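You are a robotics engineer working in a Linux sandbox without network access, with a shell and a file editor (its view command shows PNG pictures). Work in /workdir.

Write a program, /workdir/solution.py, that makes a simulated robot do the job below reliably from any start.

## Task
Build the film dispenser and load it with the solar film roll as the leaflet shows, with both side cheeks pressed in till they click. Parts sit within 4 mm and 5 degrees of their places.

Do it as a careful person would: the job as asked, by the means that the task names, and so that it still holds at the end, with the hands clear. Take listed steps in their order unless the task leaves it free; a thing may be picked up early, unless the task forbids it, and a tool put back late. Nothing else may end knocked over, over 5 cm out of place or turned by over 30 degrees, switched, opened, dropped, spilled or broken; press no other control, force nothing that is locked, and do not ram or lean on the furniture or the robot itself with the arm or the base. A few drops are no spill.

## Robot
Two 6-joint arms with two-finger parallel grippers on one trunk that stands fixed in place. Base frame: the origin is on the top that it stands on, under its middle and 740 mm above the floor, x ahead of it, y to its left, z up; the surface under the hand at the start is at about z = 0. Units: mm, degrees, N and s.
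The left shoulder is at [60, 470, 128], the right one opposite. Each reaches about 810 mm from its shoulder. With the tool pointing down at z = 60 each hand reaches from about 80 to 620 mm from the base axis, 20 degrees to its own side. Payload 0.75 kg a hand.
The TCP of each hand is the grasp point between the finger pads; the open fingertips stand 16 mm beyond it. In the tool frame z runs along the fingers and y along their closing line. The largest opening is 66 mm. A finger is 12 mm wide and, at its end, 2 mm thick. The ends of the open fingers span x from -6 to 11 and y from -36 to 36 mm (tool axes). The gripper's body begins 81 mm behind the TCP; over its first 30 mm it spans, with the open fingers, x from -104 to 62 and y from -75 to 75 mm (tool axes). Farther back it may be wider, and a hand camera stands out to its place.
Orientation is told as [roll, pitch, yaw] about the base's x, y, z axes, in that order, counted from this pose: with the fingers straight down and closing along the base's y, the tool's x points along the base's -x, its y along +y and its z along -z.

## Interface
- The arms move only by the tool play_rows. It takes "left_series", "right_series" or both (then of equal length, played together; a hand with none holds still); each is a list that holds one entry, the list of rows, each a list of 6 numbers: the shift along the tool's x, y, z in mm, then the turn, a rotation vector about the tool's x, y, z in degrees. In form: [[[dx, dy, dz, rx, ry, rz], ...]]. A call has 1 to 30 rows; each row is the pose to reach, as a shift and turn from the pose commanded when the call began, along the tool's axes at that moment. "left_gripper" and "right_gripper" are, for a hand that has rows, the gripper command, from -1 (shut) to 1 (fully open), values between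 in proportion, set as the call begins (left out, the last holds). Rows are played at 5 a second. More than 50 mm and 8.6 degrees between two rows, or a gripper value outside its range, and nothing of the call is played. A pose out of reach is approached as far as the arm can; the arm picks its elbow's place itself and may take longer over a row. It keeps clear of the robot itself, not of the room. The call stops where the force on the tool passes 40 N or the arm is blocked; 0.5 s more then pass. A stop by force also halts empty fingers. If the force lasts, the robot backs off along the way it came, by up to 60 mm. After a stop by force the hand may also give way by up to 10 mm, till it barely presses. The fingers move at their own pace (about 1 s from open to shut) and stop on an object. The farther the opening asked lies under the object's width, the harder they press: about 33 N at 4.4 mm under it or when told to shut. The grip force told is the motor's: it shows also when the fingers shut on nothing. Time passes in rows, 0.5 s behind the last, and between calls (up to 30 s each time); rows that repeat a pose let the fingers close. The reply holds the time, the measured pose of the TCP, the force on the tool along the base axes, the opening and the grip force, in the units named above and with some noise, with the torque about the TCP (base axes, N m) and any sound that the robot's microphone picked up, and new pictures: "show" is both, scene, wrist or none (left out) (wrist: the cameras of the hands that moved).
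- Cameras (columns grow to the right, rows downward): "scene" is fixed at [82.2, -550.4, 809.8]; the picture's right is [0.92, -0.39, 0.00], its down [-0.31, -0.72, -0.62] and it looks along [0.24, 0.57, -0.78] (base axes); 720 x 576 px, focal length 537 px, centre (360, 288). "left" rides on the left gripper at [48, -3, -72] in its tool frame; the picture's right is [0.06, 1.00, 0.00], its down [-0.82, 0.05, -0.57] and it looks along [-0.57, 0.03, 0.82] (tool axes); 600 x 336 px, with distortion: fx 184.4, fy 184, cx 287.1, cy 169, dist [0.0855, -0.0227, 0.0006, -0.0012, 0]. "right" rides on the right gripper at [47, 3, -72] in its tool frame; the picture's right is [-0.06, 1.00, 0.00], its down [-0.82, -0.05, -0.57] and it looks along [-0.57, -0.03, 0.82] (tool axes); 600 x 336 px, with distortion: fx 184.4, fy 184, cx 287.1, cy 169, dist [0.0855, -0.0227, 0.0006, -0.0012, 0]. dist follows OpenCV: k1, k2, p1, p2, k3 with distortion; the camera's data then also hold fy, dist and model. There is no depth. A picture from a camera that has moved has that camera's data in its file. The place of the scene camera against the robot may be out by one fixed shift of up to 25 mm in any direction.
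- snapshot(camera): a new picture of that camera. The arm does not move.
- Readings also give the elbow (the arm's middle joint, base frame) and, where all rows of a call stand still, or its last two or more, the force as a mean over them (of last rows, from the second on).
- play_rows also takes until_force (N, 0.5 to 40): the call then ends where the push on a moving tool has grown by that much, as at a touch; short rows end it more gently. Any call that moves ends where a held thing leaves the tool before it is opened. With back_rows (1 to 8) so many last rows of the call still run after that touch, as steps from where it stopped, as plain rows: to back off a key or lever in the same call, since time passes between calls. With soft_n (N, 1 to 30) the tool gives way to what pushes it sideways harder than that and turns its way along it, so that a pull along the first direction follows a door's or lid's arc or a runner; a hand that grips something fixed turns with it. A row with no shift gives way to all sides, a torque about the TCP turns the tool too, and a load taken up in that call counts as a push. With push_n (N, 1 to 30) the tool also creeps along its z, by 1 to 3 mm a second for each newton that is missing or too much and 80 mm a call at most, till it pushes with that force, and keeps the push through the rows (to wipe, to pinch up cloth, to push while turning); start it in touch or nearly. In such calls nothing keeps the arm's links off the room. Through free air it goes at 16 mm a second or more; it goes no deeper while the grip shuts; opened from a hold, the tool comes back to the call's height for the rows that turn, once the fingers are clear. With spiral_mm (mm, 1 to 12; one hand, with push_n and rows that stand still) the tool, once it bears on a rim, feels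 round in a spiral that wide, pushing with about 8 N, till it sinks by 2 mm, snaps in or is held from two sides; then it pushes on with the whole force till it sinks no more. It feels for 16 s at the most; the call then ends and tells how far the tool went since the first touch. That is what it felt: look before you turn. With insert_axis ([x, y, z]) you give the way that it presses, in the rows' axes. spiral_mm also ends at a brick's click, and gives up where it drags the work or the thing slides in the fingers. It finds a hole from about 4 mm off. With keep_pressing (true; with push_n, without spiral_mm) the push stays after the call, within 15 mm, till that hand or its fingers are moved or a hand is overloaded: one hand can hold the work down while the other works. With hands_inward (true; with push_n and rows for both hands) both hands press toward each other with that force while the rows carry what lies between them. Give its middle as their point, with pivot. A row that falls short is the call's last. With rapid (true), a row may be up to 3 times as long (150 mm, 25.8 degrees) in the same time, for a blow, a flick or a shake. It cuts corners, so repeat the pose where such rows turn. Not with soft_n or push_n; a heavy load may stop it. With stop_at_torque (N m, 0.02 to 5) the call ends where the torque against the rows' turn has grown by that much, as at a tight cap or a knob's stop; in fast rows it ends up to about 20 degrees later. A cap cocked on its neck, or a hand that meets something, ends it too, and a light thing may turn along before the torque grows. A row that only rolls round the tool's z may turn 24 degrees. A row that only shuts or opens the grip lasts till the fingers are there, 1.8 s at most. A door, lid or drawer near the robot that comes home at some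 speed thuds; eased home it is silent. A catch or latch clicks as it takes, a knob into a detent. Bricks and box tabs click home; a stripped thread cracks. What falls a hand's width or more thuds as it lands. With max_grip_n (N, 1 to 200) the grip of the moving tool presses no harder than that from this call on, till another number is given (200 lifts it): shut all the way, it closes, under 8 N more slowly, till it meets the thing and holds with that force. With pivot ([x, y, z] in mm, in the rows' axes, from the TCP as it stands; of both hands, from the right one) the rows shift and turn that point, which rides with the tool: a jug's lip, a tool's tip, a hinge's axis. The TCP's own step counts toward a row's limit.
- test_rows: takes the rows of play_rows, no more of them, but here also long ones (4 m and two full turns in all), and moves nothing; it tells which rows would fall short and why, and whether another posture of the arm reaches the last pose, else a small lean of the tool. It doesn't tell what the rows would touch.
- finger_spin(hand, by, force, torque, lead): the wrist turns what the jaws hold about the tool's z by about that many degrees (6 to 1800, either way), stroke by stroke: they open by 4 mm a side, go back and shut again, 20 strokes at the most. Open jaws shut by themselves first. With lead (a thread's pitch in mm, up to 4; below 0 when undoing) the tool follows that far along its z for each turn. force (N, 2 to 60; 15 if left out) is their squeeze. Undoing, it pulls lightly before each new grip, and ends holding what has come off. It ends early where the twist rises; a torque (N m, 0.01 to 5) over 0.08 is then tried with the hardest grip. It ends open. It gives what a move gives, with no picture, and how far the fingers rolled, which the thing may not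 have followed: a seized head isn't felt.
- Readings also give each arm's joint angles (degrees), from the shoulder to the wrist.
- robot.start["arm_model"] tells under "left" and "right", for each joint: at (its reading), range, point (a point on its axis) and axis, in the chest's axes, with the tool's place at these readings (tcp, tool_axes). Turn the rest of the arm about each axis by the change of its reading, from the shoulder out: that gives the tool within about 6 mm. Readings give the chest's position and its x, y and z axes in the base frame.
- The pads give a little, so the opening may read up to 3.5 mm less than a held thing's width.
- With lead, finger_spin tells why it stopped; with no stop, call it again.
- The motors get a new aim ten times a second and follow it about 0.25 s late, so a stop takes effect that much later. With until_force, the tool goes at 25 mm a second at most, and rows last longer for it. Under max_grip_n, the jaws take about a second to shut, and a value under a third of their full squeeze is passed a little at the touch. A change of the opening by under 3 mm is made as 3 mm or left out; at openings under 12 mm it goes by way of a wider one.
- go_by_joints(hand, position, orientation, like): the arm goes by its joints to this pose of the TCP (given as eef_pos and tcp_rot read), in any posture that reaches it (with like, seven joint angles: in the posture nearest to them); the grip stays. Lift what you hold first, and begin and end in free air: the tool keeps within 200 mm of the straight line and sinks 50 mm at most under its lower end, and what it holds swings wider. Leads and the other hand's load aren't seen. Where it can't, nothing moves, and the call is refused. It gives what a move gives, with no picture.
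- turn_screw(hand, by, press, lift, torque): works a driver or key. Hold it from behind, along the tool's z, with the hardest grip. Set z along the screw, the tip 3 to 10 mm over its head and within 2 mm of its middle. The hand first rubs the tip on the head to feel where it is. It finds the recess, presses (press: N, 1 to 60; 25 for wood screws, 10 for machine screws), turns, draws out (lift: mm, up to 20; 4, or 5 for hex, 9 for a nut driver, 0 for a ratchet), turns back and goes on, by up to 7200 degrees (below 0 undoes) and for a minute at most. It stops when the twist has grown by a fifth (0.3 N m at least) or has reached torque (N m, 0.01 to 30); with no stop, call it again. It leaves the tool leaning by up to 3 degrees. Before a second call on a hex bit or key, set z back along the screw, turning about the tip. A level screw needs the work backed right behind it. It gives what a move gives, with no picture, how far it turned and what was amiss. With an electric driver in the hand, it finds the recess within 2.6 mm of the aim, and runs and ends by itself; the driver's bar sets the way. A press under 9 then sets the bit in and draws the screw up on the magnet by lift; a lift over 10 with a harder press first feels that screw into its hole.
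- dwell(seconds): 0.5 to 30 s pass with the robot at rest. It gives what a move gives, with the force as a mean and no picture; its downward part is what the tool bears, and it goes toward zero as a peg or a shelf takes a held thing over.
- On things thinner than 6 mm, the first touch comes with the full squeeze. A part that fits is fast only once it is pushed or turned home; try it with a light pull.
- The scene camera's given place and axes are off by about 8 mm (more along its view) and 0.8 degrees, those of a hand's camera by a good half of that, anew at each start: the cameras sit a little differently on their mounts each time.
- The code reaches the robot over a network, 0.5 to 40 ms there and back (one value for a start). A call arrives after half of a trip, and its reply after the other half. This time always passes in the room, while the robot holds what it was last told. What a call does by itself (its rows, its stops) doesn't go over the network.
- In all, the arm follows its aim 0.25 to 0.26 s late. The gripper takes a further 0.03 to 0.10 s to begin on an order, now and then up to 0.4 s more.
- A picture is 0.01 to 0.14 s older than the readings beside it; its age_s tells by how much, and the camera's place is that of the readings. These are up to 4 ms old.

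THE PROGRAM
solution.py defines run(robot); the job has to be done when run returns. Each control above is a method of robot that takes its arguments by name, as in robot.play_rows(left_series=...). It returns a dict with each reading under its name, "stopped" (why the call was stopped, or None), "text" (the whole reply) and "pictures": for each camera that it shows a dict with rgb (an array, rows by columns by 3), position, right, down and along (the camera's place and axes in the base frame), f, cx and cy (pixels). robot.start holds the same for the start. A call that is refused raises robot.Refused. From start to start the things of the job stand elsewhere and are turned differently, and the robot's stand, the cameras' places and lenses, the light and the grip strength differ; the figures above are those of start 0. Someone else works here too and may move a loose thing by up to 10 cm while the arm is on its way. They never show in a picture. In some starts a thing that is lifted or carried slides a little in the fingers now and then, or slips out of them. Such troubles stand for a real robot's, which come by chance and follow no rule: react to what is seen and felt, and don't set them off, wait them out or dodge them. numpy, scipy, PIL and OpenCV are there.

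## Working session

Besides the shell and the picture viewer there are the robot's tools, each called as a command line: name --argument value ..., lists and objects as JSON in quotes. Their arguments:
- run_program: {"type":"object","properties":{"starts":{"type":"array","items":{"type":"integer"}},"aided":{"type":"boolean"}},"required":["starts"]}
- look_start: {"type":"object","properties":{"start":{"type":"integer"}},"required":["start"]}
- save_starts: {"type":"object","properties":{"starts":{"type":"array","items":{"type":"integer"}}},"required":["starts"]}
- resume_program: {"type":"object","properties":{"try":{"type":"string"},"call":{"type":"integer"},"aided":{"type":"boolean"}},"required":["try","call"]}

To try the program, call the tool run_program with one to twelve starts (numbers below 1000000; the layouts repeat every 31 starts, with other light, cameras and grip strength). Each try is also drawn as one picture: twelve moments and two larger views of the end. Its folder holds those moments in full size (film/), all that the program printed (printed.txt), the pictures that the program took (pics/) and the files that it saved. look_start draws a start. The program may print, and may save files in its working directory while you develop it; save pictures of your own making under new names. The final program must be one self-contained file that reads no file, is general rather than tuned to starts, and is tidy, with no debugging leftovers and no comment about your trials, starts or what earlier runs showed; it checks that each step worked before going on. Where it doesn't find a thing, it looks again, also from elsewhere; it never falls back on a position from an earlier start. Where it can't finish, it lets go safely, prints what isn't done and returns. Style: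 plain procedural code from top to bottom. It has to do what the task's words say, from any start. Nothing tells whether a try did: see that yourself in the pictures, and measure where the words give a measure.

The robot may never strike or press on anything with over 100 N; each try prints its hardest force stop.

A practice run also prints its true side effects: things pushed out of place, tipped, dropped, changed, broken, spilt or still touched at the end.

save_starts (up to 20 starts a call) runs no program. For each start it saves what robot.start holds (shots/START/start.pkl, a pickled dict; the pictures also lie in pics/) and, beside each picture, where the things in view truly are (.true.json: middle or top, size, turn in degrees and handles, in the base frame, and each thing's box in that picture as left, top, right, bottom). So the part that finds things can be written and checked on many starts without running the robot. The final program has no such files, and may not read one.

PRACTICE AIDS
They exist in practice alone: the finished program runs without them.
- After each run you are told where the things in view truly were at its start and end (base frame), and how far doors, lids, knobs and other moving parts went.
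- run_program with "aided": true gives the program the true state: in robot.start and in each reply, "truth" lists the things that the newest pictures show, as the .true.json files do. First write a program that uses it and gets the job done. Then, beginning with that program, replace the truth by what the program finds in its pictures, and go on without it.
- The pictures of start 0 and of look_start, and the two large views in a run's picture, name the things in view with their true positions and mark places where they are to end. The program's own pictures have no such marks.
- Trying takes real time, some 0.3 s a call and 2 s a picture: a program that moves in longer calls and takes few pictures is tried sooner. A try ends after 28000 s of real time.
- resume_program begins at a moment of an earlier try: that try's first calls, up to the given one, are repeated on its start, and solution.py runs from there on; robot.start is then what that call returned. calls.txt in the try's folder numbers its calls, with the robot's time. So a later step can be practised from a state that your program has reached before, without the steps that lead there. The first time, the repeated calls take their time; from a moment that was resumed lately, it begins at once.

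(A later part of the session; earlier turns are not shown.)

```bash
cd /workdir && sed -n 1,520p solution.py
```

```text
"""Builds the film dispenser and loads it with the solar film roll.

The hand cameras find the parts and, by looking at the base, measure the errors of the arms. One hand
then fetches a part while the other one watches it being lined up with its seat. Poses are 4 x 4
matrices; lengths are in mm, angles in degrees, forces in N.
"""
from contextlib import suppress
from functools import cache
from itertools import product
from types import SimpleNamespace as Record

import cv2
import numpy as np
from numpy.linalg import inv, norm
from scipy.optimize import least_squares
from scipy.spatial import ConvexHull
from scipy.spatial.transform import Rotation


class Trouble(Exception):
    """A step did not go as planned."""


class Blocked(Trouble):
    """A hand did not get where it was sent."""


# ---------------------------------------------------------------- poses

X, Y, Z = range(3)


def shift(x, y, z):
    pose = np.zeros(np.broadcast(x, y, z).shape + (4, 4)) + np.eye(4)
    pose[..., X, 3], pose[..., Y, 3], pose[..., Z, 3] = x, y, z
    return pose


def turn(axis, angle):
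    pose = np.zeros(np.shape(angle) + (4, 4)) + np.eye(4)
    i, j = (axis + 1) % 3, (axis + 2) % 3
    pose[..., i, i] = pose[..., j, j] = np.cos(np.radians(angle))
    pose[..., j, i] = np.sin(np.radians(angle))
    pose[..., i, j] = -pose[..., j, i]
    return pose


def step(change):
    """The pose for a shift and a rotation vector."""
    change = np.array(change, float)
    pose = shift(*change.T[:3])
    pose[..., :3, :3] = Rotation.from_rotvec(change[..., 3:], degrees=True).as_matrix()
    return pose


def unstep(pose):
    rotation = Rotation.from_matrix(pose[..., :3, :3]).as_rotvec(degrees=True)
    return np.concatenate([pose[..., :3, 3], rotation], -1)


def yaw_of(pose):
    return np.degrees(np.arctan2(pose[Y, X], pose[X, X]))


def flat(pose):
    return shift(pose[X, 3], pose[Y, 3], 0) @ turn(Z, yaw_of(pose))


def apply(pose, points):
    return points @ pose[..., :3, :3].swapaxes(-1, -2) + pose[..., None, :3, 3]


def unit(vectors):
    return vectors / (norm(vectors, axis=-1, keepdims=True) + 1e-12)


# ---------------------------------------------------------------- shapes of the things

GREY, RIM, YELLOW, BLUE, TEAL, WHITE, BLACK, TABLE, OTHER = range(9)


def solid(points, colour):
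    """A convex body: its bounding planes, and its edges as two ends and two face normals."""
    points = np.array(points, float)
    hull = ConvexHull(points)
    faces = np.round(hull.equations, 5) + 0.0
    edges = []
    for i, corners in enumerate(hull.simplices):
        for k, j in enumerate(hull.neighbors[i]):
            skin_side = np.ptp(points[:, Z]) < 0.3 and max(faces[i, Z], faces[j, Z]) < 0.9
            if j > i and faces[i, :3] @ faces[j, :3] < 0.9999 and not skin_side:
                edges.append([*points[np.delete(corners, k)], faces[i, :3], faces[j, :3]])
    return Record(planes=np.unique(faces, axis=0), first=np.array([0]), colour=np.array([colour]),
                  edges=np.array(edges), owner=np.zeros(len(edges), int))


def box(x, y, z, colour):
    return solid(list(product(x, y, z)), colour)


def rod(half_length, radius, colour, sides=24):
    angles = np.arange(sides) * 2 * np.pi / sides
    ring = radius * np.c_[np.cos(angles), np.sin(angles)]
    return solid([(x, y, z) for x in (-half_length, half_length) for y, z in ring], colour)


def join(shapes):
    planes = np.cumsum([0] + [len(shape.planes) for shape in shapes])
    bodies = np.cumsum([0] + [len(shape.first) for shape in shapes])
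    return Record(planes=np.vstack([shape.planes for shape in shapes]),
                  first=np.concatenate([shape.first + n for shape, n in zip(shapes, planes)]),
                  colour=np.concatenate([shape.colour for shape in shapes]),
                  edges=np.vstack([shape.edges for shape in shapes]),
                  owner=np.concatenate([shape.owner + n for shape, n in zip(shapes, bodies)]))


def placed(shape, pose):
    edges = shape.edges @ pose[:3, :3].T
    edges[:, :2] += pose[:3, 3]
    return Record(planes=shape.planes @ inv(pose), first=shape.first, colour=shape.colour, edges=edges,
                  owner=shape.owner)


def cast(shape, eye, rays, margin=0.0):
    """How far each ray runs until it meets the shape (inf: never), and which body it meets."""
    rate = rays.astype('f4') @ shape.planes[:, :3].T.astype('f4')
    height = (shape.planes[:, :3] @ eye + shape.planes[:, 3] - margin).astype('f4')
    crossing = -height / np.where(abs(rate) < 1e-9, 1e-9, rate)
    entry = np.maximum.reduceat(np.where(rate <= -1e-9, crossing, -1e9), shape.first, axis=1)
    leave = np.minimum.reduceat(np.where(rate > -1e-9, crossing, 1e9), shape.first, axis=1)
    entry = np.where((entry < leave) & (leave > 0), entry, np.inf)
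    return entry.min(1), entry.argmin(1)


def distance_to(shape, points):
    """A lower bound of each point's distance from the shape."""
    planes = shape.planes.astype('f4')
    heights = planes[:, :3] @ points.reshape(-1, 3).T.astype('f4') + planes[:, 3:]
    bodies = [body.max(0) for body in np.split(heights, shape.first[1:])]
    return np.min(bodies, axis=0).reshape(points.shape[:-1])


PLATE_BOTTOM, PLATE_TOP, END_WALL_TOP, SIDE_WALL_TOP = 3.0, 8.8, 20.8, 23.2
CHANNEL_X, CHANNEL_Y = 128.3, 2.6
CHEEK_FOOT = 72.0  # below the cheek's origin, which is where the fingers pinch its tower
INNER_NOTCH, OUTER_NOTCH, NOTCH_FLOOR = 22.0, 60.0, 30.0
ROLLER_RADIUS, PIN_RADIUS, FILM_RADIUS = 11.0, 4.0, 27.0


def base_shape():
    """x runs from channel to channel, and the FILM OUT stripe lies towards -y."""
    channel = []
    for side in (-1, 1):
        section = [(5.5, PLATE_TOP), (5.5, END_WALL_TOP), (7.1, SIDE_WALL_TOP - 0.1),
                   (11.6, SIDE_WALL_TOP - 0.1), (11.6, PLATE_TOP)]
        end = (side * 75.85, side * 81.2)
        channel += [solid([(side * x, y, z) for x, z in section for y in (-76.5, 76.5)], GREY),
                    box((side * 7.1, side * 11.6), (-76.5, 76.5), (SIDE_WALL_TOP - 0.1, SIDE_WALL_TOP), RIM),
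                    box((-11.4, 11.4), end, (PLATE_TOP, END_WALL_TOP - 0.1), GREY),
                    box((-11.4, 11.4), end, (END_WALL_TOP - 0.1, END_WALL_TOP), RIM)]
    return join([box((-150, 150), (-92.5, 92.5), (PLATE_BOTTOM, PLATE_TOP), GREY),
                 box((-110.8, 110.8), (-91.4, -74.4), (PLATE_TOP, PLATE_TOP + 0.2), YELLOW),
                 *[placed(join(channel), shift(x, CHANNEL_Y, 0)) for x in (-CHANNEL_X, CHANNEL_X)]])


def without_long_rims(shape):
    """The look of a channel's long rims changes with what hangs over them, so then they are no guide."""
    keep = (shape.colour[shape.owner] != RIM) | (norm(shape.edges[:, 1] - shape.edges[:, 0], axis=1) < 100)
    return Record(**{**vars(shape), 'edges': shape.edges[keep], 'owner': shape.owner[keep]})


def cheek_shape():
    """x runs through the cheek, y along its foot."""
    def tooth(left, right, low, top):
        return [(left, low), (right, low), (right, top - 4.2), (right - 2.6, top), (left + 2.6, top),
                (left, top - 4.2)]

    teeth = [tooth(INNER_NOTCH + 4.5, OUTER_NOTCH - 4.5, 20, 50.2), tooth(OUTER_NOTCH + 4.5, 75, 20, 50.2),
             tooth(4.8, 13.5, 70, 120)]
    halves = [[(75, 0), (75, NOTCH_FLOOR)], [(17.5, 20), (17.5, 43), (13.5, 52.5)], [(13.5, 40), (13.5, 85.4)]]
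    profiles = teeth + [[(-y, z) for y, z in profile] for profile in teeth]
    profiles += [half + [(-y, z) for y, z in half] for half in halves]
    return join([solid([(x, y, z - CHEEK_FOOT) for x in (-5, 5) for y, z in profile], BLUE)
                 for profile in profiles])


def roller_shape(colour):
    return join([rod(120, ROLLER_RADIUS, colour), rod(138, PIN_RADIUS, OTHER, 8)])


@cache
def fingers_shape(width):
    """Both fingers in the tool's frame, from cross sections along them."""
    sections = [(16, (-4, 7), (0, 2.5)), (-37, (-20, 20.5), (3, 21)), (-55, (-26, 31), (4, 20)),
                (-81, (-30, 32), (4, 20))]
    return join([solid([(x, side * (y + width / 2), z) for z, xs, ys in sections[i:i + 2]
                        for x in xs for y in ys], OTHER) for side in (-1, 1) for i in range(3)])


def row_of_balls(start, end, count):
    """Balls (x, y, z, radius) stand for whatever moves when room is checked."""
    return np.linspace(start, end, count)


BASE = base_shape()
CHEEK = cheek_shape()
CHEEK_IN_STAND = join([CHEEK, box((-11, 11), (-81, 81), (-9 - CHEEK_FOOT, 14 - CHEEK_FOOT), OTHER)])
FILM_ROLL = join([rod(119, FILM_RADIUS - 0.5, TEAL, 32), rod(119.2, FILM_RADIUS - 0.6, OTHER, 32)])
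LEAFLET = join([solid([(x, y + back, z) for x in (-210, 210) for y, z in ((-97, 0), (50.5, 265))
                       for back in (0, 3)], WHITE),
                solid([(x, y, z) for x in (-190, 190) for y, z in ((-90, 0), (40, 235), (97, 0))], OTHER)])
CHEEK_BALLS = np.vstack([row_of_balls((0, -68, z - CHEEK_FOOT, 8), (0, 68, z - CHEEK_FOOT, 8), 9)
                         for z in (8, 42)] + [row_of_balls((0, 0, -10, 14), (0, 0, 36, 14), 3)])
ROLLER_BALLS = row_of_balls((-128, 0, 0, 12), (128, 0, 0, 12), 17)
FILM_BALLS = row_of_balls((-103, 0, 0, 30), (103, 0, 0, 30), 9)


# ---------------------------------------------------------------- model of an arm

SHOULDERS = {'left': (60, 470, 128), 'right': (60, -470, 128)}
UPPER_ARM, FOREARM, HAND = (60, 0, 300), 300, 199.7
LOWEST_JOINTS = np.array([-165, -98, 35, -120, 12, -168])
HIGHEST_JOINTS = np.array([165, 65, 168, 120, 120, 168])
STIFFNESS = np.radians([43e3, 265e3, 227e3, 10.4e3, 37e3, 10.4e3])  # N mm per degree
OPEN = 66.0
UPPER_ARM_BALLS = row_of_balls((0, 0, 60, 42), (20, 0, 300, 50), 6)
FOREARM_BALLS = row_of_balls((0, 0, 0, 48), (250, 0, 0, 42), 7)
HAND_BALLS = np.vstack([row_of_balls((-14, -60, -97, 22), (-14, 60, -97, 22), 6),
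                        row_of_balls((12, -60, -97, 22), (12, 60, -97, 22), 6),
                        row_of_balls((-55, 0, -122, 30), (-92, 0, -118, 36), 2),
                        row_of_balls((30, 0, -92, 14), (48, 0, -86, 18), 2),
                        row_of_balls((0, 0, -135, 44), (0, 0, -200, 48), 3)])
FINGER_BALLS = np.vstack([row_of_balls((side * 4, 1.5, 14, 2), (side * 13, 13, -40, 12), 6)
                          for side in (-1, 1)] + [(-16, 12, -62, 14), (16, 12, -62, 14)])
TRUNK_BALLS = np.vstack([[(0, 0, 20, 64), (0, 0, 70, 52)], row_of_balls((0, 0, 110, 32), (-180, 0, 600, 32), 12),
                         *[[(x, y, 0, 112), (x, y, z - 20, 66)] for x, y, z in SHOULDERS.values()]])
MOUNT_BALLS = np.vstack([[(x, y, 48, 110), (x + 50, y - 31, 52, 61), (x + 50, y + 31, 52, 61)]
                         for x, y, _ in SHOULDERS.values()])  # the robot keeps its hands out of these


def links(arm, q):
    """The frame behind each joint; the last one is the tool's."""
    q = np.moveaxis(np.asarray(q, float), -1, 0)
    waist = shift(*SHOULDERS[arm.name]) @ turn(Z, q[0])
    upper = waist @ turn(Y, q[1])
    elbow = upper @ shift(*UPPER_ARM) @ turn(Y, q[2] - 90)
    twist = elbow @ shift(FOREARM, 0, 0) @ turn(X, q[3])
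    wrist = twist @ turn(Y, q[4])
    return waist, upper, elbow, twist, wrist, wrist @ turn(X, q[5]) @ shift(HAND, 0, 0) @ turn(Y, 90)


def tool_pose(arm, q=None):
    return links(arm, arm.q if q is None else q)[-1]


def joints_for(arm, pose):
    """Joint angles with the elbow up. A pose beyond the reach gives a stretched elbow."""
    x, y, z = np.moveaxis(pose[..., :3, 3] - HAND * pose[..., :3, Z] - SHOULDERS[arm.name], -1, 0)
    radius, upper = np.hypot(x, y), norm(UPPER_ARM)
    span = np.hypot(radius, z)
    cosine = (upper ** 2 + span ** 2 - FOREARM ** 2) / (2 * upper * span)
    rise = np.arctan2(z, radius) + np.arccos(np.clip(cosine, -1, 1))
    waist = np.degrees(np.arctan2(y, x))
    shoulder = np.degrees(np.arctan2(UPPER_ARM[Z], UPPER_ARM[X]) - rise)
    dip = np.degrees(np.arctan2(upper * np.sin(rise) - z, radius - upper * np.cos(rise)))
    hand = turn(Y, -dip) @ turn(Z, -waist) @ pose @ turn(Y, -90)
    wrist = np.degrees([np.arctan2(hand[..., Y, X], -hand[..., Z, X]), np.arccos(hand[..., X, X].clip(-1, 1)),
                        np.arctan2(hand[..., X, Y], hand[..., X, Z])])
    return np.stack([waist, shoulder, dip - shoulder + 90, *wrist], -1)


def joint_room(q):
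    """Degrees left before the nearest joint limit, or before the camera mount meets the forearm."""
    folded = np.interp(abs(q[..., 5]), (100, 140), (120, 98)) - q[..., 4]
    return np.minimum(np.minimum(q - LOWEST_JOINTS, HIGHEST_JOINTS - q).min(-1), folded)


def friction_band(arm, q):
    """Middle and half width of the range by which a resting joint's command may differ from its angle."""
    waist, _, elbow, twist, _, _ = links(arm, q)
    upper_load = (inv(waist) @ twist)[X, 3] / 400
    fore_load = waist[:3, X] @ elbow[:3, X]
    high = np.array([0.11, 0.22 - 0.34 * upper_load, -0.04 * fore_load, 0.14, 0.18, 0.2])
    low = np.array([-0.11, 0.3 - 1.93 * upper_load, -0.93 * fore_load, -0.14, -0.18, -0.2])
    return (high + low) / 2, np.maximum(0.43 * (high - low), 0.05)


def give_under(arm, q, force):
    """How far beyond its angle each joint must be commanded for the tool to push with this force."""
    frames = links(arm, q)
    tip = frames[-1][:3, 3]
    levers = [np.cross(frame[:3, axis], tip - frame[:3, 3]) for frame, axis in zip(frames, (Z, Y, Y, X, Y, Z))]
    return np.array(levers) @ force / STIFFNESS


def carry_balls(pose, balls):
    centres = apply(pose, balls[:, :3])
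    return np.concatenate([centres, np.broadcast_to(balls[:, 3:], centres.shape[:-1] + (1,))], -1)


def hand_balls(width):
    finger = FINGER_BALLS + (0, width / 2, 0, 0)
    return np.vstack([HAND_BALLS, finger, finger * (1, -1, 1, 1)])


def arm_balls(arm):
    """The room that an arm takes up now, and in the postures that it has claimed."""
    _, upper, elbow, _, _, tool = links(arm, [arm.q, *arm.claims])
    return np.concatenate([carry_balls(upper, UPPER_ARM_BALLS), carry_balls(elbow, FOREARM_BALLS),
                           carry_balls(tool, hand_balls(arm.width))], 1).reshape(-1, 4)


# ---------------------------------------------------------------- pictures

PICTURE = np.array([600, 336])


def project(lens, points):
    x, y = np.moveaxis(points[..., :2] / np.maximum(points[..., 2:], 1e-3), -1, 0)
    k1, k2, p1, p2, k3 = lens.distortion
    square = np.minimum(x * x + y * y, 3.8)
    gain = 1 + square * (k1 + square * (k2 + square * k3))
    bent = [x * gain + 2 * p1 * x * y + p2 * (square + 2 * x * x),
            y * gain + 2 * p2 * x * y + p1 * (square + 2 * y * y)]
    return np.stack(bent, -1) * lens.focal + lens.centre


def rays_through(lens, pixels):
    rays = np.concatenate([(pixels - lens.centre) / lens.focal, np.ones_like(pixels[..., :1])], -1)
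    for _ in range(5):
        rays[..., :2] += 0.9 * (pixels - project(lens, rays)) / lens.focal
    return rays


def in_picture(pixels, border):
    return ((pixels > border) & (pixels < PICTURE - 1 - border)).all(-1)


def sample(image, pixels):
    return cv2.remap(image, pixels.astype('f4'), None, cv2.INTER_LINEAR, borderMode=cv2.BORDER_REPLICATE)


def log_colours(rgb):
    """Red over green, blue over green, and green itself, as logarithms."""
    red, green, blue = np.moveaxis(np.log(rgb + 8), -1, 0)
    return np.stack([red - green, blue - green, green], -1)


def table_tint(images):
    """The grey-green of the table as one camera renders it."""
    red, blue, level = log_colours(np.array(images)[:, ::2, ::2]).reshape(-1, 3).T
    lit = (level > 4.1) & (level < 5.5)
    counts = np.histogram2d(red[lit], blue[lit], bins=80, range=[(-0.5, 0.3), (-0.45, 0.35)])[0]
    counts = cv2.GaussianBlur(counts, (0, 0), 1.5)
    peaks = (counts == cv2.dilate(counts, np.ones((5, 5)))) & (counts > 0.04 * counts.max())
    tints = np.argwhere(peaks) * 0.01 - (0.495, 0.445)
    odds = np.log(counts[peaks]) - ((tints.sum(1) + 0.16) / 0.05) ** 2 / 2 - (np.ptp(tints, 1) / 0.25) ** 2 / 2
    near = lit & (norm(np.c_[red, blue] - tints[odds.argmax()], axis=1) < 0.035)
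    return np.median([red[near], blue[near]], axis=1)


def relative_colours(image, tint):
    """Log colours counted from the table's, which takes out colour cast and exposure."""
    colours = log_colours(image) - (*tint, 0)
    table = (norm(colours[..., :2], axis=-1) < 0.04) & (colours[..., 2] > 4.1)
    level = np.median(colours[table][:, 2]) if table.sum() > 3000 else 5.1
    burnt_out = image.min(-1, keepdims=True) > 247
    return np.where(burnt_out, (0.1, 0.1, 0.5), colours - (0, 0, level)).astype('f4')


def likeness(colours, colour):
    """How well relative colours suit one of the things' colours, from 0 to 1."""
    def over(value, softness):
        return 0.5 + 0.5 * np.tanh(value / softness)

    red, blue, level = np.moveaxis(colours, -1, 0)
    if colour == TABLE:
        return over(0.06 - np.hypot(red, blue), 0.02)
    if colour == YELLOW:
        return over(-blue - 0.1 - 0.8 * np.maximum(red, 0.15), 0.1)
    if colour == BLUE:
        return over(blue - 0.31 + 0.1 * np.clip(-level - 0.4, 0, 1), 0.06)
    if colour == TEAL:
        return over(0.03 - red, 0.05) * over(blue - 0.07, 0.03) * over(0.36 - blue, 0.05)
    if colour == BLACK:
        return over(-level - 0.45, 0.15) * over(0.33 - blue, 0.06) * over(red + blue - 0.11, 0.05)
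    neutral = (over(red + blue - 0.11, 0.05) * over(0.33 - blue, 0.06) * over(0.17 - red + blue, 0.06)
               * over(red + 0.06, 0.05))
    if colour == WHITE:  # brighter than the base's grey, or in the shade at least warmer
        return neutral * np.maximum(over(level - 0.2, 0.1), over(red - blue, 0.025) * over(level + 0.65, 0.2))
    return neutral * over(0.5 - level, 0.1)


def set_camera(view, errors):
    """Places a view's camera, given the arm's six joint errors and the six of the camera's mount."""
    view.in_tool = step(errors[6:]) @ view.mount
    view.camera = tool_pose(view.arm, view.reading + errors[:6]) @ view.in_tool
    return view.camera


def first_met(view, scenery, rays):
    """The depth and colour of what each ray meets first of the fingers, the robot and the scenery."""
    eye, directions = view.camera[:3, 3], rays @ view.camera[:3, :3].T
    centres, radii = view.balls[:, :3] - eye, view.balls[:, 3] + 3
    along = unit(directions) @ centres.T
    hit = (along > 0) & ((centres ** 2).sum(1) - along ** 2 < radii ** 2)
    fingers = cast(view.fingers, view.in_tool[:3, 3], rays @ view.in_tool[:3, :3].T, view.arm.finger_margin)[0]
    depth = np.minimum(fingers, np.where(hit, along - radii, np.inf).min(1) / norm(rays, axis=1))
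    colour = np.where(np.isfinite(depth), BLACK, TABLE)
    for shape in scenery:
        meets, body = cast(shape, eye, directions, 1.5)
        colour, depth = np.where(meets < depth, shape.colour[body], colour), np.minimum(depth, meets)
    return depth, colour


# ---------------------------------------------------------------- fitting a shape to its edges

VIEW_SPREAD = np.array([1.2, 1.2, 1.2, 0.2, 0.2, 0.2])  # what calibration leaves of a camera's error
BLUR_SPREAD = 0.3  # pixels by which an outline may look too wide or too narrow
WIDE, CLOSE = (12, 8, 5, 3, 3), (4, 3, 3)  # pixels within which the rounds of a fit look for edges
ROUND = 0.01  # the spread of a rod's roll about its axis, which does not show


def outline(view, shape, pose, scenery, gap=4):
    """Points on the edges of the shape that should show in the view, with outward normals."""
    seen_as = inv(view.camera) @ pose
    eye, rotation = inv(seen_as)[:3, 3], seen_as[:3, :3]
    faces = shape.edges[:, 2:]
    facing = ((eye - shape.edges[:, :1]) * faces).sum(2) > 0
    colours = shape.colour[shape.owner]
    skin = facing.all(1) & np.isin(colours, (RIM, YELLOW, TEAL)) & (faces.prod(1).sum(1) < 0.9)
    edges = np.flatnonzero(((facing.sum(1) == 1) | skin) & (colours != OTHER))
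    ends = apply(seen_as, shape.edges[edges, :2])
    lengths = norm(ends[:, 1] - ends[:, 0], axis=1) * view.lens.focal[0] / ends[..., Z].mean(1).clip(60)
    counts = np.clip(lengths / gap, 1, 80).astype(int)
    edges = np.repeat(edges, counts)
    spans = shape.edges[edges, 1] - shape.edges[edges, 0]
    ranks = np.arange(len(edges)) - np.repeat(np.cumsum(counts) - counts, counts)
    points = shape.edges[edges, 0] + spans * ((ranks + 0.5) / np.repeat(counts, counts))[:, None]
    seen = apply(seen_as, points)
    pixels = project(view.lens, seen)
    keep = (seen[:, Z] > 15) & in_picture(pixels, 4)
    edges, spans, points, seen, pixels = edges[keep], spans[keep], points[keep], seen[keep], pixels[keep]
    along = (project(view.lens, apply(seen_as, points + 0.2 * unit(spans))) - pixels) / 0.2
    normals = unit(along)[:, ::-1] * (-1, 1)

    def look_beside(offset):
        depth, body = cast(shape, eye, rays_through(view.lens, pixels + offset * normals) @ rotation)
        return depth, np.where(np.isfinite(depth), body, -1)

    (depth_a, body_a), (depth_b, body_b) = look_beside(-0.25), look_beside(0.25)
    owner, colour, colour_of = shape.owner[edges], colours[edges], np.r_[shape.colour, -1]
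    normals[body_b == owner] *= -1
    beside = colour_of[np.where(body_b == owner, body_a, body_b)]
    keep = ((body_a == owner) | (body_b == owner)) & (np.where(body_b == owner, depth_a, depth_b) > seen[:, Z] - 4)
    keep &= (beside != colour) & (colour_of[look_beside(2.5)[1]] != colour)
    keep &= ~((colour == GREY) & (beside >= 0)) & ~((colour == RIM) & (beside == YELLOW))
    keep &= (colour != TEAL) | (norm(eye[1:]) > 110)  # from close by, the film is no more than a mirror
    for offset in (-2, 2):
        depth, behind = first_met(view, scenery, rays_through(view.lens, pixels + offset * normals))
        keep &= (depth > seen[:, Z]) & (behind != colour)
    if shape is CHEEK:  # the shade below a channel's rim looks like the cheek itself
        for offset in (3, 6, 9):
            keep &= first_met(view, scenery, rays_through(view.lens, pixels + offset * normals))[1] != RIM
    moved = project(view.lens, apply(seen_as @ step(0.01 * np.eye(6)), points[keep]))
    slopes = ((moved - pixels[keep]) * normals[keep]).sum(2).T / 0.01
    return Record(points=points[keep], pixels=pixels[keep], normals=normals[keep], colour=colour[keep],
                  beside=beside[keep], behind=behind[keep], slopes=slopes, scale=norm(along[keep], axis=1))


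def match_edges(view, edge, reach):
    """For each outline point: how far out the picture's edge lies, how sure that is, and whether all is blank."""
    if not len(edge.pixels):
        return np.zeros((3, 0))
    offsets = np.arange(-reach - 2.5, reach + 2.51, 0.5)
    pixels = edge.pixels[:, None] + edge.normals[:, None] * offsets[:, None]
    along = edge.normals[:, None, ::-1] * (-1, 1)
    rgb, colours = (np.mean([sample(image, pixels + k * along) for k in (-1, 0, 1)], 0)
                    for image in (view.image, view.colours))
    inner, outer = slice(1, -9), slice(9, -1)
    sure = np.zeros((len(pixels), len(offsets) - 10))
    for colour in np.unique(edge.colour):
        mine = edge.colour == colour
        like = likeness(colours[mine], colour)
        sure[mine] = like[:, inner] * (1 - like[:, outer])
        if colour == BLUE:  # an unlit face shows no colour
            dark = np.maximum(like, 0.5 - 0.5 * np.tanh((colours[mine, :, 2] + 0.6) / 0.15))
            sure[mine] = np.maximum(sure[mine], 0.6 * dark[:, inner] * (1 - dark[:, outer]))
        if colour == TEAL:  # the film mirrors its surroundings along its outline
            deeper = [sample(view.colours, pixels[mine, inner] - depth * edge.normals[mine, None]) for depth in (0, 3, 6)]
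            inside = np.max([weight * likeness(layer, TEAL) for weight, layer in zip((1, 0.8, 0.6), deeper)], axis=0)
            sure[mine] = inside * (1 - like[:, outer])
        if colour == RIM:
            darker = np.clip((colours[mine, 2:-8, 2] - colours[mine, 8:-2, 2]) / 0.2, 0, 1)
            sure[mine] = np.where(edge.beside[mine, None] >= 0, like[:, inner] * darker, sure[mine])
    for backdrop, mine in ((BLUE, edge.behind == BLUE), (TABLE, edge.colour == TEAL)):
        like = likeness(colours[mine], backdrop)
        sure[mine] = np.maximum(sure[mine], 0.6 * (1 - like[:, inner]) * like[:, outer])
    by_tint = (edge.colour == GREY) | ((edge.colour == RIM) & (edge.beside < 0))  # against shade on the table
    by_tint = by_tint[:, None] | ((edge.colour == BLACK)[:, None] & (likeness(colours[:, outer], TABLE) > 0.4))
    contrast = np.where(by_tint[..., None], (-0.5, 1, -0.5), unit(rgb[:, outer] - rgb[:, inner]))
    change = rgb[:, 2:] - rgb[:, :-2]
    before, here, after = ((change[:, 3 + k:k - 5] * contrast).sum(2) for k in range(3))
    sure *= (here >= before) & (here > after) & (here > np.where(by_tint, 1, 2.5))
    sure *= in_picture(pixels[:, 5:-5], 2)
    strength = np.sqrt(here.clip(0) / (here.clip(0) + 20))
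    best = np.arange(len(pixels)), (sure * strength * np.exp(-0.5 * (offsets[5:-5] / reach) ** 2)).argmax(1)
    fraction = (before - after)[best] / np.minimum(before - 2 * here + after, -1e-6)[best]
    blank = norm(np.ptp(colours[:, abs(offsets) <= 3], axis=1), axis=1) < 0.07
    return offsets[5:-5][best[1]] + 0.25 * fraction.clip(-1, 1), sure[best], blank


def adjoint(pose):
    """Turns a small step in the frame of pose's parent into the same motion as a step of pose."""
    return unstep(inv(pose) @ step(0.01 * np.eye(6)) @ pose).T / 0.01


def guess(shape, pose, spread):
    return Record(shape=shape, pose=pose, spread=spread)
```

```bash
cd /workdir && sed -n 520,1000p solution.py
```

```text
def fit(views, guesses, scenery, reaches=WIDE, trusted=None):
    """Moves guessed shapes onto the edges in the pictures. All cameras but the trusted one may give a little."""
    count, middle = len(guesses), guesses[0].pose
    spreads = [item.spread for item in guesses] + [VIEW_SPREAD * (0.01 if view is trusted else 1) for view in views]
    prior = np.diag(np.r_[np.ravel(spreads), np.full(count * len(views), BLUR_SPREAD)] ** -2.0)
    state = np.zeros(len(prior))
    for reach in reaches:
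        steps = step(state[:6 * len(spreads)].reshape(-1, 6))
        poses = [item.pose @ moved for item, moved in zip(guesses, steps)]
        shapes = [placed(item.shape, pose) for item, pose in zip(guesses, poses)]
        rows = []
        for blur, (v, k) in enumerate(product(range(len(views)), range(count)), 6 * len(spreads)):
            pose = middle @ steps[count + v] @ inv(middle) @ poses[k]
            edge = outline(views[v], guesses[k].shape, pose, scenery + shapes[:k] + shapes[k + 1:])
            slopes = np.zeros((len(edge.pixels), len(state)))
            slopes[:, 6 * k:6 * k + 6] = edge.slopes
            slopes[:, 6 * (count + v):6 * (count + v) + 6] = edge.slopes @ adjoint(inv(middle) @ pose)
            slopes[:, blur] = 1
            offsets, sure, blank = match_edges(views[v], edge, reach)
            telling = edge.slopes[:, :3] ** 2 / (0.25 + (edge.slopes[:, :3] ** 2).sum(1, keepdims=True))
            rows.append((slopes, offsets - state[blur] + slopes @ state, sure, blank, np.full(len(sure), k),
                         telling / (telling.sum(0) + 2)))
        slopes, misses, sure, blank, owners, telling = map(np.concatenate, zip(*rows))
        for scale in np.maximum(reach / np.array([1, 2, 4, 4]), 0.7):
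            weights = (sure > 0.25) * sure / (1 + ((misses - slopes @ state) / scale) ** 2) ** 2
            covariance = inv(slopes.T @ (slopes * weights[:, None]) + prior)
            state = covariance @ slopes.T @ (weights * misses)
    good = (sure > 0.25) & (abs(misses - slopes @ state) < 1.2)
    found = []
    for k, item in enumerate(guesses):
        own, hits = slice(6 * k, 6 * k + 6), good[owners == k]
        support = np.min(hits @ telling[owners == k] / (telling[owners == k].sum(0) + 1e-6),
                         where=np.array(item.spread[:3]) > 2.5, initial=1)
        found.append(Record(shape=item.shape, pose=item.pose @ step(state[own]), change=state[own],
                            covariance=covariance[own, own], spread=np.sqrt(np.diag(covariance)[own]),
                            count=hits.sum(), blank=blank[owners == k].sum(), share=hits.sum() / max(len(hits), 1),
                            support=support))
    return found


def borne_out(found):
    """Do the pictures show enough of the fitted edges, also of those that fix what the guess left open?"""
    return found.count >= 16 and found.share > 0.45 and found.support > 0.22


def merit(found):
    return found.count * found.share ** 2 * (0.2 + found.support)


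def slid_by(views, rod, scenery):
    """How far a rod lies off its pose along its own axis, going by where its flanks show and where all is blank."""
    shifts, scores = np.arange(-120, 121, 4), np.zeros(61)
    for view in views:
        edge = outline(view, placed(rod.shape, np.diag([2.2, 1, 1, 1])), rod.pose, scenery)
        offsets, sure, blank = match_edges(view, edge, 2)
        evidence = (1.0 * ((sure > 0.25) & (abs(offsets) < 1.5)) - blank) * np.minimum(edge.scale, 0.7)
        scores += (abs(edge.points[:, X] - shifts[:, None]) < 120) @ evidence
    gains = scores - scores[shifts == 0] - 0.01 * abs(shifts)
    return shifts[gains.argmax()] if gains.max() > 2.8 else 0


def best_of(views, found, starts, spread, scenery, reaches):
    """The fit that does best from some other starting poses, unless an earlier one does nearly as well."""
    tries = [fit(views, [guess(found.shape, start, spread)], scenery, reaches, views[0])[0] for start in starts]
    return max([found, *filter(borne_out, tries)], key=lambda each: merit(each) * (1.2 if each is found else 1))


def firm_fit(world, views, guesses, scenery):
    """Like fit, trusting the first view. Edges that lie side by side mislead, so several starts are tried."""
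    best = fit(views, guesses, scenery, WIDE, views[0])
    for k, item in enumerate(guesses):
        others = scenery + [placed(found.shape, found.pose) for found in best if found is not best[k]]
        spread = np.array(item.spread)
        best[k] = best_of(views, best[k], item.pose @ shift((-3.5, 0, 3.5), 0, 0), spread, others, CLOSE)
        if not borne_out(best[k]):
            offsets = world.random.normal(0, spread, (12, 6)) * np.linspace(0, 6, 12)[:, None]
            best[k] = best_of(views, best[k], item.pose @ step(offsets), 3 * spread, others, WIDE)
        if best[k].share < 0.7:
            offsets = world.random.normal(0, spread, (8, 6))
            best[k] = best_of(views, best[k], best[k].pose @ step(offsets), spread, others, CLOSE)
        if spread[3] == ROUND:
            slid = slid_by(views, best[k], others)
            if slid or best[k].support < 0.6:
                starts = best[k].pose @ shift(slid + np.arange(-26, 27, 13), 0, 0)
                best[k] = best_of(views, best[k], starts, (5, *spread[1:]), others, WIDE)
    return fit(views, [guess(item.shape, found.pose, item.spread) for item, found in zip(guesses, best)], scenery,
               CLOSE, views[0])


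# ---------------------------------------------------------------- searching the table

CELL = 4.0
TABLE_GRID = np.stack(np.meshgrid(np.arange(-120, 780, CELL), np.arange(-780, 720, CELL)), -1)


def colour_map(views, colour, height):
    """The table from above at one height: +1 where the views show the colour, -1 where not, 0 if unseen."""
    total, weight = 0, 0
    points = np.dstack([TABLE_GRID, np.full(TABLE_GRID.shape[:2], height)])
    for view in views:
        seen = apply(inv(view.camera), points)
        pixels = project(view.lens, seen)
        shows = (seen[..., Z] > 40) & in_picture(pixels, 2) & (sample(view.depth, pixels / 4) > seen[..., Z])
        sharpness = shows * (view.camera[Z, 3] - height) * 1e5 / norm(seen, axis=-1).clip(200) ** 3
        total += sharpness * (2 * sample(likeness(view.colours, colour), pixels) - 1)
        weight += sharpness
    return (total / (weight + 0.05)).astype('f4')


def pattern_kernel(patches, yaw):
    """Each patch is a weight and the ranges of |x| and y that it covers."""
    size = int(max(np.hypot(x[1], max(np.abs(y))) for _, x, y in patches) / CELL) + 1
    u, v = np.meshgrid(*[np.arange(-size, size + 1) * CELL] * 2)
    x, y = np.tensordot(turn(Z, -yaw)[:2, :2], [u, v], 1)
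    covers = [(abs(x) >= xs[0]) & (abs(x) <= xs[1]) & (y >= ys[0]) & (y <= ys[1]) for _, xs, ys in patches]
    return sum(patch[0] * cover / cover.sum() for patch, cover in zip(patches, covers)).astype('f4')


def usable_depth(view, scenery, colour):
    """A coarse picture of how deep the view sees; nought where a known thing accounts for the colour."""
    pixels = np.stack(np.meshgrid(*[np.arange(0.0, size, 4) for size in PICTURE]), -1)
    rays = rays_through(view.lens, pixels).reshape(-1, 3)
    depth = first_met(view, [], rays)[0]
    for shape in scenery:
        if colour in shape.colour:
            meets, body = cast(shape, view.camera[:3, 3], rays @ view.camera[:3, :3].T, 3)
            depth[np.isfinite(meets) & (shape.colour[body] == colour)] = 0
    return cv2.erode(depth.clip(0, 5000).reshape(pixels.shape[:2]).astype('f4'), np.ones((2, 2)))


def search(views, pattern, scenery, count):
    """The best few places for a pattern of colour patches at given heights."""
    for view in views:
        view.depth = usable_depth(view, scenery, pattern.layers[0][0])
    maps = [colour_map(views, colour, height) for colour, height, _ in pattern.layers]
    yaws = np.arange(0, pattern.period, 4)
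    scores = np.array([sum(cv2.filter2D(image, -1, pattern_kernel(patches, yaw), borderType=cv2.BORDER_CONSTANT)
                           for image, (_, _, patches) in zip(maps, pattern.layers)) for yaw in yaws])
    places = []
    while len(places) < count and scores.max() > 0.2:
        best, row, column = np.unravel_index(scores.argmax(), scores.shape)
        pose = shift(*TABLE_GRID[row, column], 0) @ turn(Z, yaws[best])
        places.append(pose @ pattern.rest)
        covered = (abs((TABLE_GRID - pose[:2, 3]) @ pose[:2, :2]) < pattern.extent).all(-1)
        scores[np.cos(2 * np.pi * (yaws - yaws[best]) / pattern.period) > -0.5] *= ~covered
    return places


# ---------------------------------------------------------------- moving

TUCKED = np.array([0, -12, 88, 0, 100, 0])  # hand high up and near its own shoulder
LOW_FLOOR, HIGH_FLOOR = 55, 130  # what is not modelled lies below these: racks and stands, or any part
TRAVEL_ROOM = 25


def read(world, reply):
    for arm in world.arms:
        roll, pitch, yaw = reply[arm.name + '_tcp_rot']
        pose = shift(*reply[arm.name + '_eef_pos']) @ turn(Z, yaw) @ turn(Y, pitch) @ turn(X, roll) @ turn(Y, 180)
        arm.reading = joints_for(arm, pose)
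        arm.q = arm.reading + arm.errors[:6]
        arm.width = reply[arm.name + '_gripper_width']
        if arm.load:
            arm.load.pose = tool_pose(arm) @ arm.grip


def at_rest(arm):
    """The command under which the joints stay where they are."""
    return arm.reading + friction_band(arm, arm.q)[0]


def play(world, arm, aims, **options):
    """Commands a series of joint angles. Rows count from the last command, which arm.aim keeps."""
    series = []
    for start, end in zip([arm.aim, *aims], aims):
        change = unstep(inv(tool_pose(arm, start)) @ tool_pose(arm, end))
        series += list(np.linspace(start, end, 2 + int(max(norm(change[:3]) / 45, norm(change[3:]) / 7.5)))[1:])
    for batch in np.array_split(series, 1 + len(series) // 23):
        rows = unstep(inv(tool_pose(arm, arm.aim)) @ tool_pose(arm, batch))
        try:
            reply = world.robot.play_rows(**{arm.name + '_series': [rows.tolist()]}, **options)
        except world.robot.Refused as refusal:
            raise Trouble(f'a move was refused: {refusal}')
        read(world, reply)
        arm.aim = batch[-1]
        if arm.load and any(line.startswith('heard') and 'snap' in line for line in reply['text'].splitlines()):
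            arm.load.clicked = arm.load.kind is SIDE_CHEEK
        if reply['stopped']:
            arm.aim = at_rest(arm)
            raise Trouble(f'the {arm.name} hand was stopped: {reply["stopped"]}')
    return reply


def follow(world, arm, path, touching=False):
    """Takes the joints along a path, leading them by as much as gravity and friction hold them back."""
    lead, aims = arm.aim - arm.reading, []
    for before, q in zip([arm.q, *path], path):
        middle, half = friction_band(arm, q)
        lead = np.clip(lead + 8 * (q - before), middle - half, middle + half)
        aims.append(q - arm.errors[:6] + lead)
    reply = play(world, arm, aims + [aims[-1]] * 2 + [aims[-1] - lead + middle])
    if not touching:  # what is left over is put down, in part, to a wrong idea of the command
        arm.aim = (arm.aim + at_rest(arm)) / 2
    return reply


def straight_path(arm, start, end, pace):
    """Joint angles along a straight line of the tool, pace mm apart."""
    change = unstep(inv(start) @ end)
    count = 1 + int(max(norm(change[:3]) / pace, norm(change[3:]) / 4))
    return joints_for(arm, start @ step(np.linspace(0 * change, change, count + 1)[1:]))


def slide(world, arm, pose, pace=15, touching=False):
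    path = straight_path(arm, tool_pose(arm), pose, pace)
    if joint_room(path).min() < min(-6, joint_room(arm.q) - 1):
        raise Trouble(f'the {arm.name} hand cannot reach there')
    return follow(world, arm, path, touching)


def settle(world, arm, pose, tolerance=0.6, pace=15):
    """Moves straight to a pose in free air and corrects what the soft joints leave."""
    for _ in range(4):
        slide(world, arm, pose, pace)
        miss = unstep(inv(pose) @ tool_pose(arm))
        if max(norm(miss[:3]), norm(miss[3:]) * 1.5) < tolerance:
            return


def ease_off(world, arm):
    play(world, arm, list(np.linspace(arm.aim, at_rest(arm), 5)[1:]))


def approach(world, arm, pose, tolerance=6):
    """Moves straight to a pose in short stretches, and eases off where something is in the way."""
    change = unstep(inv(tool_pose(arm)) @ pose)
    for goal in tool_pose(arm) @ step(np.linspace(0 * change, change, 2 + int(norm(change[:3]) / 22))[1:]):
        for extra in (0, 4):  # mm, to overcome what is only the joints' friction
            slide(world, arm, shift(*extra * unit((goal - tool_pose(arm))[:3, 3])) @ goal, 6, touching=True)
            if norm((goal - tool_pose(arm))[:3, 3]) < tolerance:
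                break
        else:
            ease_off(world, arm)
            raise Blocked(f'something is in the way of the {arm.name} hand')


def set_fingers(world, arm, width):
    play(world, arm, [arm.aim] * 7, **{arm.name + '_gripper': min(width, OPEN) / (OPEN / 2) - 1})


def other_arm(world, arm):
    return world.arms[arm is world.arms[0]]


def scenery(world, *skip):
    """The shapes of all things whose places are known."""
    return [placed(thing.shape, thing.pose) for thing in world.things
            if thing.pose is not None and not any(thing is left_out for left_out in skip)]


def clearance(world, arm, q, skip=None, width=None, floor=0, loaded=True):
    """The smallest gap that the arm and its load leave, for each posture."""
    _, _, elbow, _, _, tool = links(arm, q)
    balls = hand_balls(arm.width if width is None else width)
    if arm.load and loaded:
        balls = np.vstack([balls, carry_balls(arm.grip, arm.load.kind.balls)])
    balls = np.concatenate([carry_balls(elbow, FOREARM_BALLS), carry_balls(tool, balls)], -2)
    centres = balls[..., :3]
    robot = np.vstack([TRUNK_BALLS, MOUNT_BALLS, arm_balls(other_arm(world, arm))])
    squares = (centres ** 2).sum(-1)[..., None] + (robot[:, :3] ** 2).sum(1) - 2 * centres @ robot[:, :3].T
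    gaps = np.minimum(centres[..., Z] - floor, (np.sqrt(squares) - robot[:, 3]).min(-1) - 10)
    for shape in scenery(world, skip, arm.load):
        gaps = np.minimum(gaps, distance_to(shape, centres))
    return (gaps - balls[..., 3]).min(-1)


def joint_path(arm, corners):
    """Rows through a few postures, evenly paced, with a gentle start and end."""
    fine = np.vstack([np.linspace(a, b, 12) for a, b in zip(corners, corners[1:])])
    moves = unstep(inv(tool_pose(arm, fine[:-1])) @ tool_pose(arm, fine[1:]))
    heave = abs(np.diff(fine[:, 1])) / np.interp(fine[1:, 2], (42, 70), (1.8, 8))  # a stretched arm must go slowly
    rows = np.r_[0, np.cumsum(np.max([norm(moves[:, :3], axis=1) / 32, norm(moves[:, 3:], axis=1) / 6, heave], 0))]
    pace = np.ones(int(rows[-1]) + 3)
    pace[[0, -1]] = 0.3
    return np.array([np.interp(np.cumsum(pace) / pace.sum() * rows[-1], rows, angles) for angles in fine.T]).T


def route(world, arm, goal):
    """The shortest roomy way to a posture, drawing the hand up and in as far as that needs."""
    ways = []
    for first, second, roll in product((0, 0.15, 0.35, 0.65, 1), (0, 0.15, 0.35, 0.65, 1), range(4)):
        corners = np.array([arm.q, arm.q, goal, goal])
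        corners[1:3, 1:5] += np.array([[first], [second]]) * (TUCKED - corners[1:3])[:, 1:5]
        corners[1:3, 5] = ((arm.q[5], goal[5]), (arm.q[5], arm.q[5]), (goal[5], goal[5]), (0, 0))[roll]
        ways.append(corners)
    ways.sort(key=lambda corners: norm(np.diff(corners, axis=0) * (3, 3, 2, 1, 1, 1), axis=1).sum())
    for room, growth in ((65, 0.3), (40, 0.15), (TRAVEL_ROOM, 0.05), (TRAVEL_ROOM, 0)):
        floor = world.floor + TRAVEL_ROOM - room
        at_start, at_goal = clearance(world, arm, np.array([arm.q, goal]), floor=floor) - 3
        for corners in ways:
            path = joint_path(arm, corners)
            gone = np.cumsum(norm(np.diff(tool_pose(arm, [arm.q, *path])[:, :3, 3], axis=0), axis=1))
            needed = np.minimum(at_start + growth * gone, at_goal + growth * (gone[-1] - gone)).clip(None, room)
            if (joint_room(path).min() > min(0, joint_room(corners[[0, 3]]).min()) - 3
                    and (clearance(world, arm, path, floor=floor) > needed).all()):
                return path
    return None


def travel(world, arm, goal):
    if abs(goal - arm.q).max() < 1.5:
        return
    path = route(world, arm, goal)
    if path is None:
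        raise Trouble(f'the {arm.name} hand has no clear way')
    follow(world, arm, path)


def park(world, arm):
    travel(world, arm, TUCKED)


def look(world, arm):
    """Takes a picture with a hand at rest."""
    return taken_view(world, arm, play(world, arm, [arm.aim], show='wrist')['pictures'][arm.name])


def taken_view(world, arm, picture):
    axes = np.linalg.svd(np.array([picture['right'], picture['down'], picture['along']], float).T)
    told = shift(*picture['position'])
    told[:3, :3] = axes[0] @ axes[2]
    arm.lens = Record(focal=np.array([picture['f'], picture['fy']]), distortion=picture['dist'],
                      centre=np.array([picture['cx'], picture['cy']]))
    arm.mount = inv(tool_pose(arm, arm.reading)) @ told
    view = imagined_view(world, arm, arm.q)
    view.image = cv2.GaussianBlur(picture['rgb'].astype('f4'), (0, 0), 0.7)
    if arm.tint is not None:
        view.colours = relative_colours(view.image, arm.tint)
    return view


def imagined_view(world, arm, q):
    _, upper, _, _, _, _ = links(arm, q)
    balls = np.vstack([TRUNK_BALLS, carry_balls(upper, UPPER_ARM_BALLS), arm_balls(other_arm(world, arm))])
    view = Record(arm=arm, reading=q - arm.errors[:6], lens=arm.lens, mount=arm.mount, balls=balls,
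                  fingers=fingers_shape(round(arm.width)), merit=0, agrees=False)
    set_camera(view, arm.errors)
    return view


def doubt(view, target, others):
    """The variance, in square mm, that the view would leave of the places of the target's ends."""
    slopes = outline(view, target.shape, target.pose, others, 8).slopes
    slopes = np.c_[slopes, np.ones(len(slopes))] / np.hypot(1, 0.7 * norm(slopes[:, :3], axis=1))[:, None]
    covariance = inv(slopes.T @ slopes + np.diag(np.r_[target.spread, 1] ** -2.0))
    return np.diag(covariance) @ (2, 1, 1, 1, 2, 2, 0)


def look_at(world, arm, targets, others, earlier=(), nearest=210):
    """Takes a picture from where it tells most about the targets, and unlike the earlier views."""
    azimuth, tilt, roll, distance, raised = world.random.uniform(
        (0, 0, 0, nearest, 0), (360, 65, 360, nearest + 170, 26), (9000, 5)).T
    middle = np.mean([target.pose[:3, 3] for target in targets[:2]], axis=0)
    cameras = (shift(*middle) @ turn(Z, azimuth) @ turn(Y, 180 - tilt) @ turn(Z, roll) @ shift(0, 0, -distance)
               @ turn(X, -raised))
    postures = joints_for(arm, cameras @ inv(step(arm.errors[6:]) @ arm.mount))
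    postures = postures[joint_room(postures) > 4][:600]
    postures = postures[clearance(world, arm, postures, floor=world.floor) > TRAVEL_ROOM + 5][:45]
    shapes = [placed(target.shape, target.pose) for target in targets]
    costs = []
    for q in postures:
        view = imagined_view(world, arm, q)
        novelty = min([norm(view.reading - seen.reading) for seen in earlier if seen.arm is arm] + [120])
        left_open = sum(doubt(view, target, others + shapes[k + 1:]) for k, target in enumerate(targets))
        lowness = max(np.degrees(np.arccos(unit(view.camera[:3, 3] - middle)[Z])) - 40, 0)
        costs.append(6 * np.log(left_open) + 0.1 * (lowness - novelty) + 0.01 * norm(q - arm.q))
    for q in postures[np.argsort(costs)[:20]]:
        path = route(world, arm, q)
        if path is not None:
            follow(world, arm, path)
            return look(world, arm)
    raise Trouble(f'the {arm.name} hand found no place to look from')
# ---------------------------------------------------------------- what is to be found

def rod_pattern(colour, radius, height):
    flank = (radius + 7, radius + 20)
    return Record(period=180, extent=(150, radius + 14), rest=shift(0, 0, height), layers=[
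        (colour, height, [(1, (0, 116), (3 - radius, radius - 3)), (-0.4, (0, 116), flank),
                          (-0.4, (0, 116), (-flank[1], -flank[0])), (-0.2, (126, 156), (-radius, radius))])])


BASE_PATTERN = Record(period=360, extent=(80, 60), rest=np.eye(4), layers=[
    (YELLOW, PLATE_TOP, [(0.5, (0, 108), (-89, -77)), (-0.3, (0, 108), (-66, -40)), (-0.2, (116, 146), (-89, -77))]),
    (GREY, PLATE_TOP, [(0.5, (0, 112), (-68, 86)), (-0.3, (0, 150), (99, 114)), (-0.2, (158, 173), (-90, 90))])])
LEAFLET_PATTERN = Record(period=360, extent=(150, 80), rest=np.eye(4), layers=[
    (WHITE, 0, [(0.4, (0, 205), (-92, -72)), (-0.4, (0, 205), (-122, -102))]),
    (WHITE, 90, [(0.6, (0, 205), (-60, -34)), (-0.6, (218, 260), (-60, -34))])])
STANDING_CHEEK_PATTERN = Record(period=180, extent=(90, 30), rest=turn(Z, 90) @ shift(0, 0, 9 + CHEEK_FOOT), layers=[
    (BLUE, 33, [(0.6, (0, 72), (-4, 4)), (-0.2, (0, 72), (14, 32)), (-0.2, (0, 72), (-32, -14)),
                (-0.2, (84, 110), (-6, 6))]),
    (BLUE, 85, [(0.4, (0, 12), (-4, 4)), (-0.4, (24, 70), (-6, 6))])])


def way_to_lie(shape, pattern, spread):
    return Record(shape=shape, pattern=pattern, spread=spread)


def fallen_cheek(tilt, level):
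    """A cheek that leans over by an angle, with its foot at a level."""
    sine, cosine = np.sin(np.radians(tilt)), np.cos(np.radians(tilt))

    def between(low, high):
        return (low - CHEEK_FOOT) * sine - 4 * cosine, (high - CHEEK_FOOT) * sine + 4 * cosine

    foot = [(0.6, (0, 72), between(2, 32)), (-0.3, (84, 104), between(0, 50)),
            (-0.3, (0, 72), (-CHEEK_FOOT * sine - 32, -CHEEK_FOOT * sine - 14))]
    tower = [(0.4, (0, 12), between(45, 115)), (-0.4, (24, 72), between(62, 120))]
    pattern = Record(period=360, extent=(40, 40), layers=[(BLUE, level + 3 + 20 * cosine, foot),
                                                          (BLUE, level + 3 + 85 * cosine, tower)],
                     rest=shift(0, 0, level + CHEEK_FOOT * cosine) @ turn(Z, -90) @ turn(Y, -tilt))
    return way_to_lie(CHEEK, pattern, (12, 8, 8, 5, 12, 8))


PIN_HEIGHT = PLATE_TOP + NOTCH_FLOOR + PIN_RADIUS
FILM_HEIGHT = PIN_HEIGHT + np.sqrt((FILM_RADIUS + ROLLER_RADIUS) ** 2 - INNER_NOTCH ** 2)
SPARE_NOTCHES = [shift(0, CHANNEL_Y + OUTER_NOTCH, PIN_HEIGHT)]
SPARE_SPOTS = ([shift(0, 0, PLATE_TOP + CHEEK_FOOT) @ turn(Z, yaw) for yaw in range(0, 180, 15)]
               + [shift(0, 0, PLATE_TOP + 5) @ turn(Z, yaw) @ turn(Y, 90) for yaw in range(0, 360, 30)])


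def rod_kind(name, shape, radius, levels, **handling):
    lies = [way_to_lie(shape, rod_pattern(shape.colour[0], radius, level), (12, 8, 8, ROUND, 3, 3)) for level in levels]
    return Record(name=name, shape=shape, lies=lies, width=2 * radius, round=True,
                  spread_at_rest=(5, 8, 2, ROUND, 0.7, 2), spread_in_hand=(5, 1.5, 3, ROUND, 3, 1), **handling)


def roller_kind(name, colour, gates):
    return rod_kind(name, roller_shape(colour), ROLLER_RADIUS, (15, 45, 72), balls=ROLLER_BALLS, pinch=9,
                    lean=50, slides=(0, -20, 20, -40, 40), gates=gates, play=(1.6, 1.5, 0.6, 0.8),
                    spares=SPARE_NOTCHES, detour=30)


# pinch: how far short of the part's origin the TCP stays; lean: how far the hand may lean over it;
# slides: how far off its middle it may be held; gates: the heights over its seat at which it is lined up;
# play: how exactly, in x, y, yaw and tilt; spares: where on the base it may be set down for a new grip;
# detour: what that costs a plan
SIDE_CHEEK = Record(name='side cheek', shape=CHEEK, width=27, round=False, spread_at_rest=(8, 8, 2, 0.7, 0.7, 2),
                    lies=[way_to_lie(CHEEK_IN_STAND, STANDING_CHEEK_PATTERN, (8, 8, 3, 1, 2, 3)),
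                          *map(fallen_cheek, (90, 90, 70, 48, 25, 90), (8, 25, 15, 18, 18, 50))],
                    spread_in_hand=(3, 1.5, 3, 1.5, 3, 2), balls=CHEEK_BALLS, pinch=8, lean=60, slides=(0,),
                    gates=(45, 20), play=(1.2, 1.5, 0.8, 1), spares=SPARE_SPOTS, detour=300)
CARRYING_ROLLER = roller_kind('carrying roller', WHITE, (108, 28))
GUIDE_ROLLER = roller_kind('guide roller', YELLOW, (104, 28))
BRAKE_ROLLER = roller_kind('brake roller', BLACK, (55, 29))
FILM = rod_kind('film roll', FILM_ROLL, FILM_RADIUS, (31, 75), balls=FILM_BALLS, pinch=2, lean=30,
                slides=(0, -14, 14), gates=(105, 91), play=(1.6, 3, 1.5, 1), spares=[], detour=0)
DISPENSER = Record(name='base', lies=[way_to_lie(None, BASE_PATTERN, (8, 8, 2, 0.3, 0.3, 3))])
STAND_UP_LEAFLET = Record(name='leaflet', lies=[way_to_lie(LEAFLET, LEAFLET_PATTERN, (20, 20, 1, 0.3, 0.3, 5))])
BASE_SPREAD = (3, 3, 2, 0.3, 0.3, 0.8)

STEPS = [(SIDE_CHEEK, [shift(side * CHANNEL_X, CHANNEL_Y, PLATE_TOP + CHEEK_FOOT) for side in (-1, 1)]),
         (CARRYING_ROLLER, [shift(0, CHANNEL_Y + side * INNER_NOTCH, PIN_HEIGHT) for side in (-1, 1)]),
         (GUIDE_ROLLER, [shift(0, CHANNEL_Y - OUTER_NOTCH, PIN_HEIGHT)]),
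         (FILM, [shift(0, CHANNEL_Y, FILM_HEIGHT)]),
         (BRAKE_ROLLER, [shift(0, CHANNEL_Y, FILM_HEIGHT + FILM_RADIUS + ROLLER_RADIUS)])]


def new_thing(kind, shape):
    """A thing has no pose while its place is unknown, and after it has become part of the base's shape."""
    return Record(kind=kind, shape=shape, pose=None, last_seen=None, seat=None, clicked=False, failed_plans=[])


def new_world(robot):
    arms = [Record(name=name, errors=np.zeros(12), load=None, claims=[], tint=None, finger_margin=5)
            for name in SHOULDERS]
    base, leaflet = new_thing(DISPENSER, without_long_rims(BASE)), new_thing(STAND_UP_LEAFLET, LEAFLET)
    parts = [new_thing(kind, kind.shape) for kind, seats in STEPS for _ in seats]
    world = Record(robot=robot, arms=arms, base=base, leaflet=leaflet, parts=parts, things=[base, leaflet, *parts],
                   random=np.random.default_rng(0), floor=HIGH_FLOOR)
```

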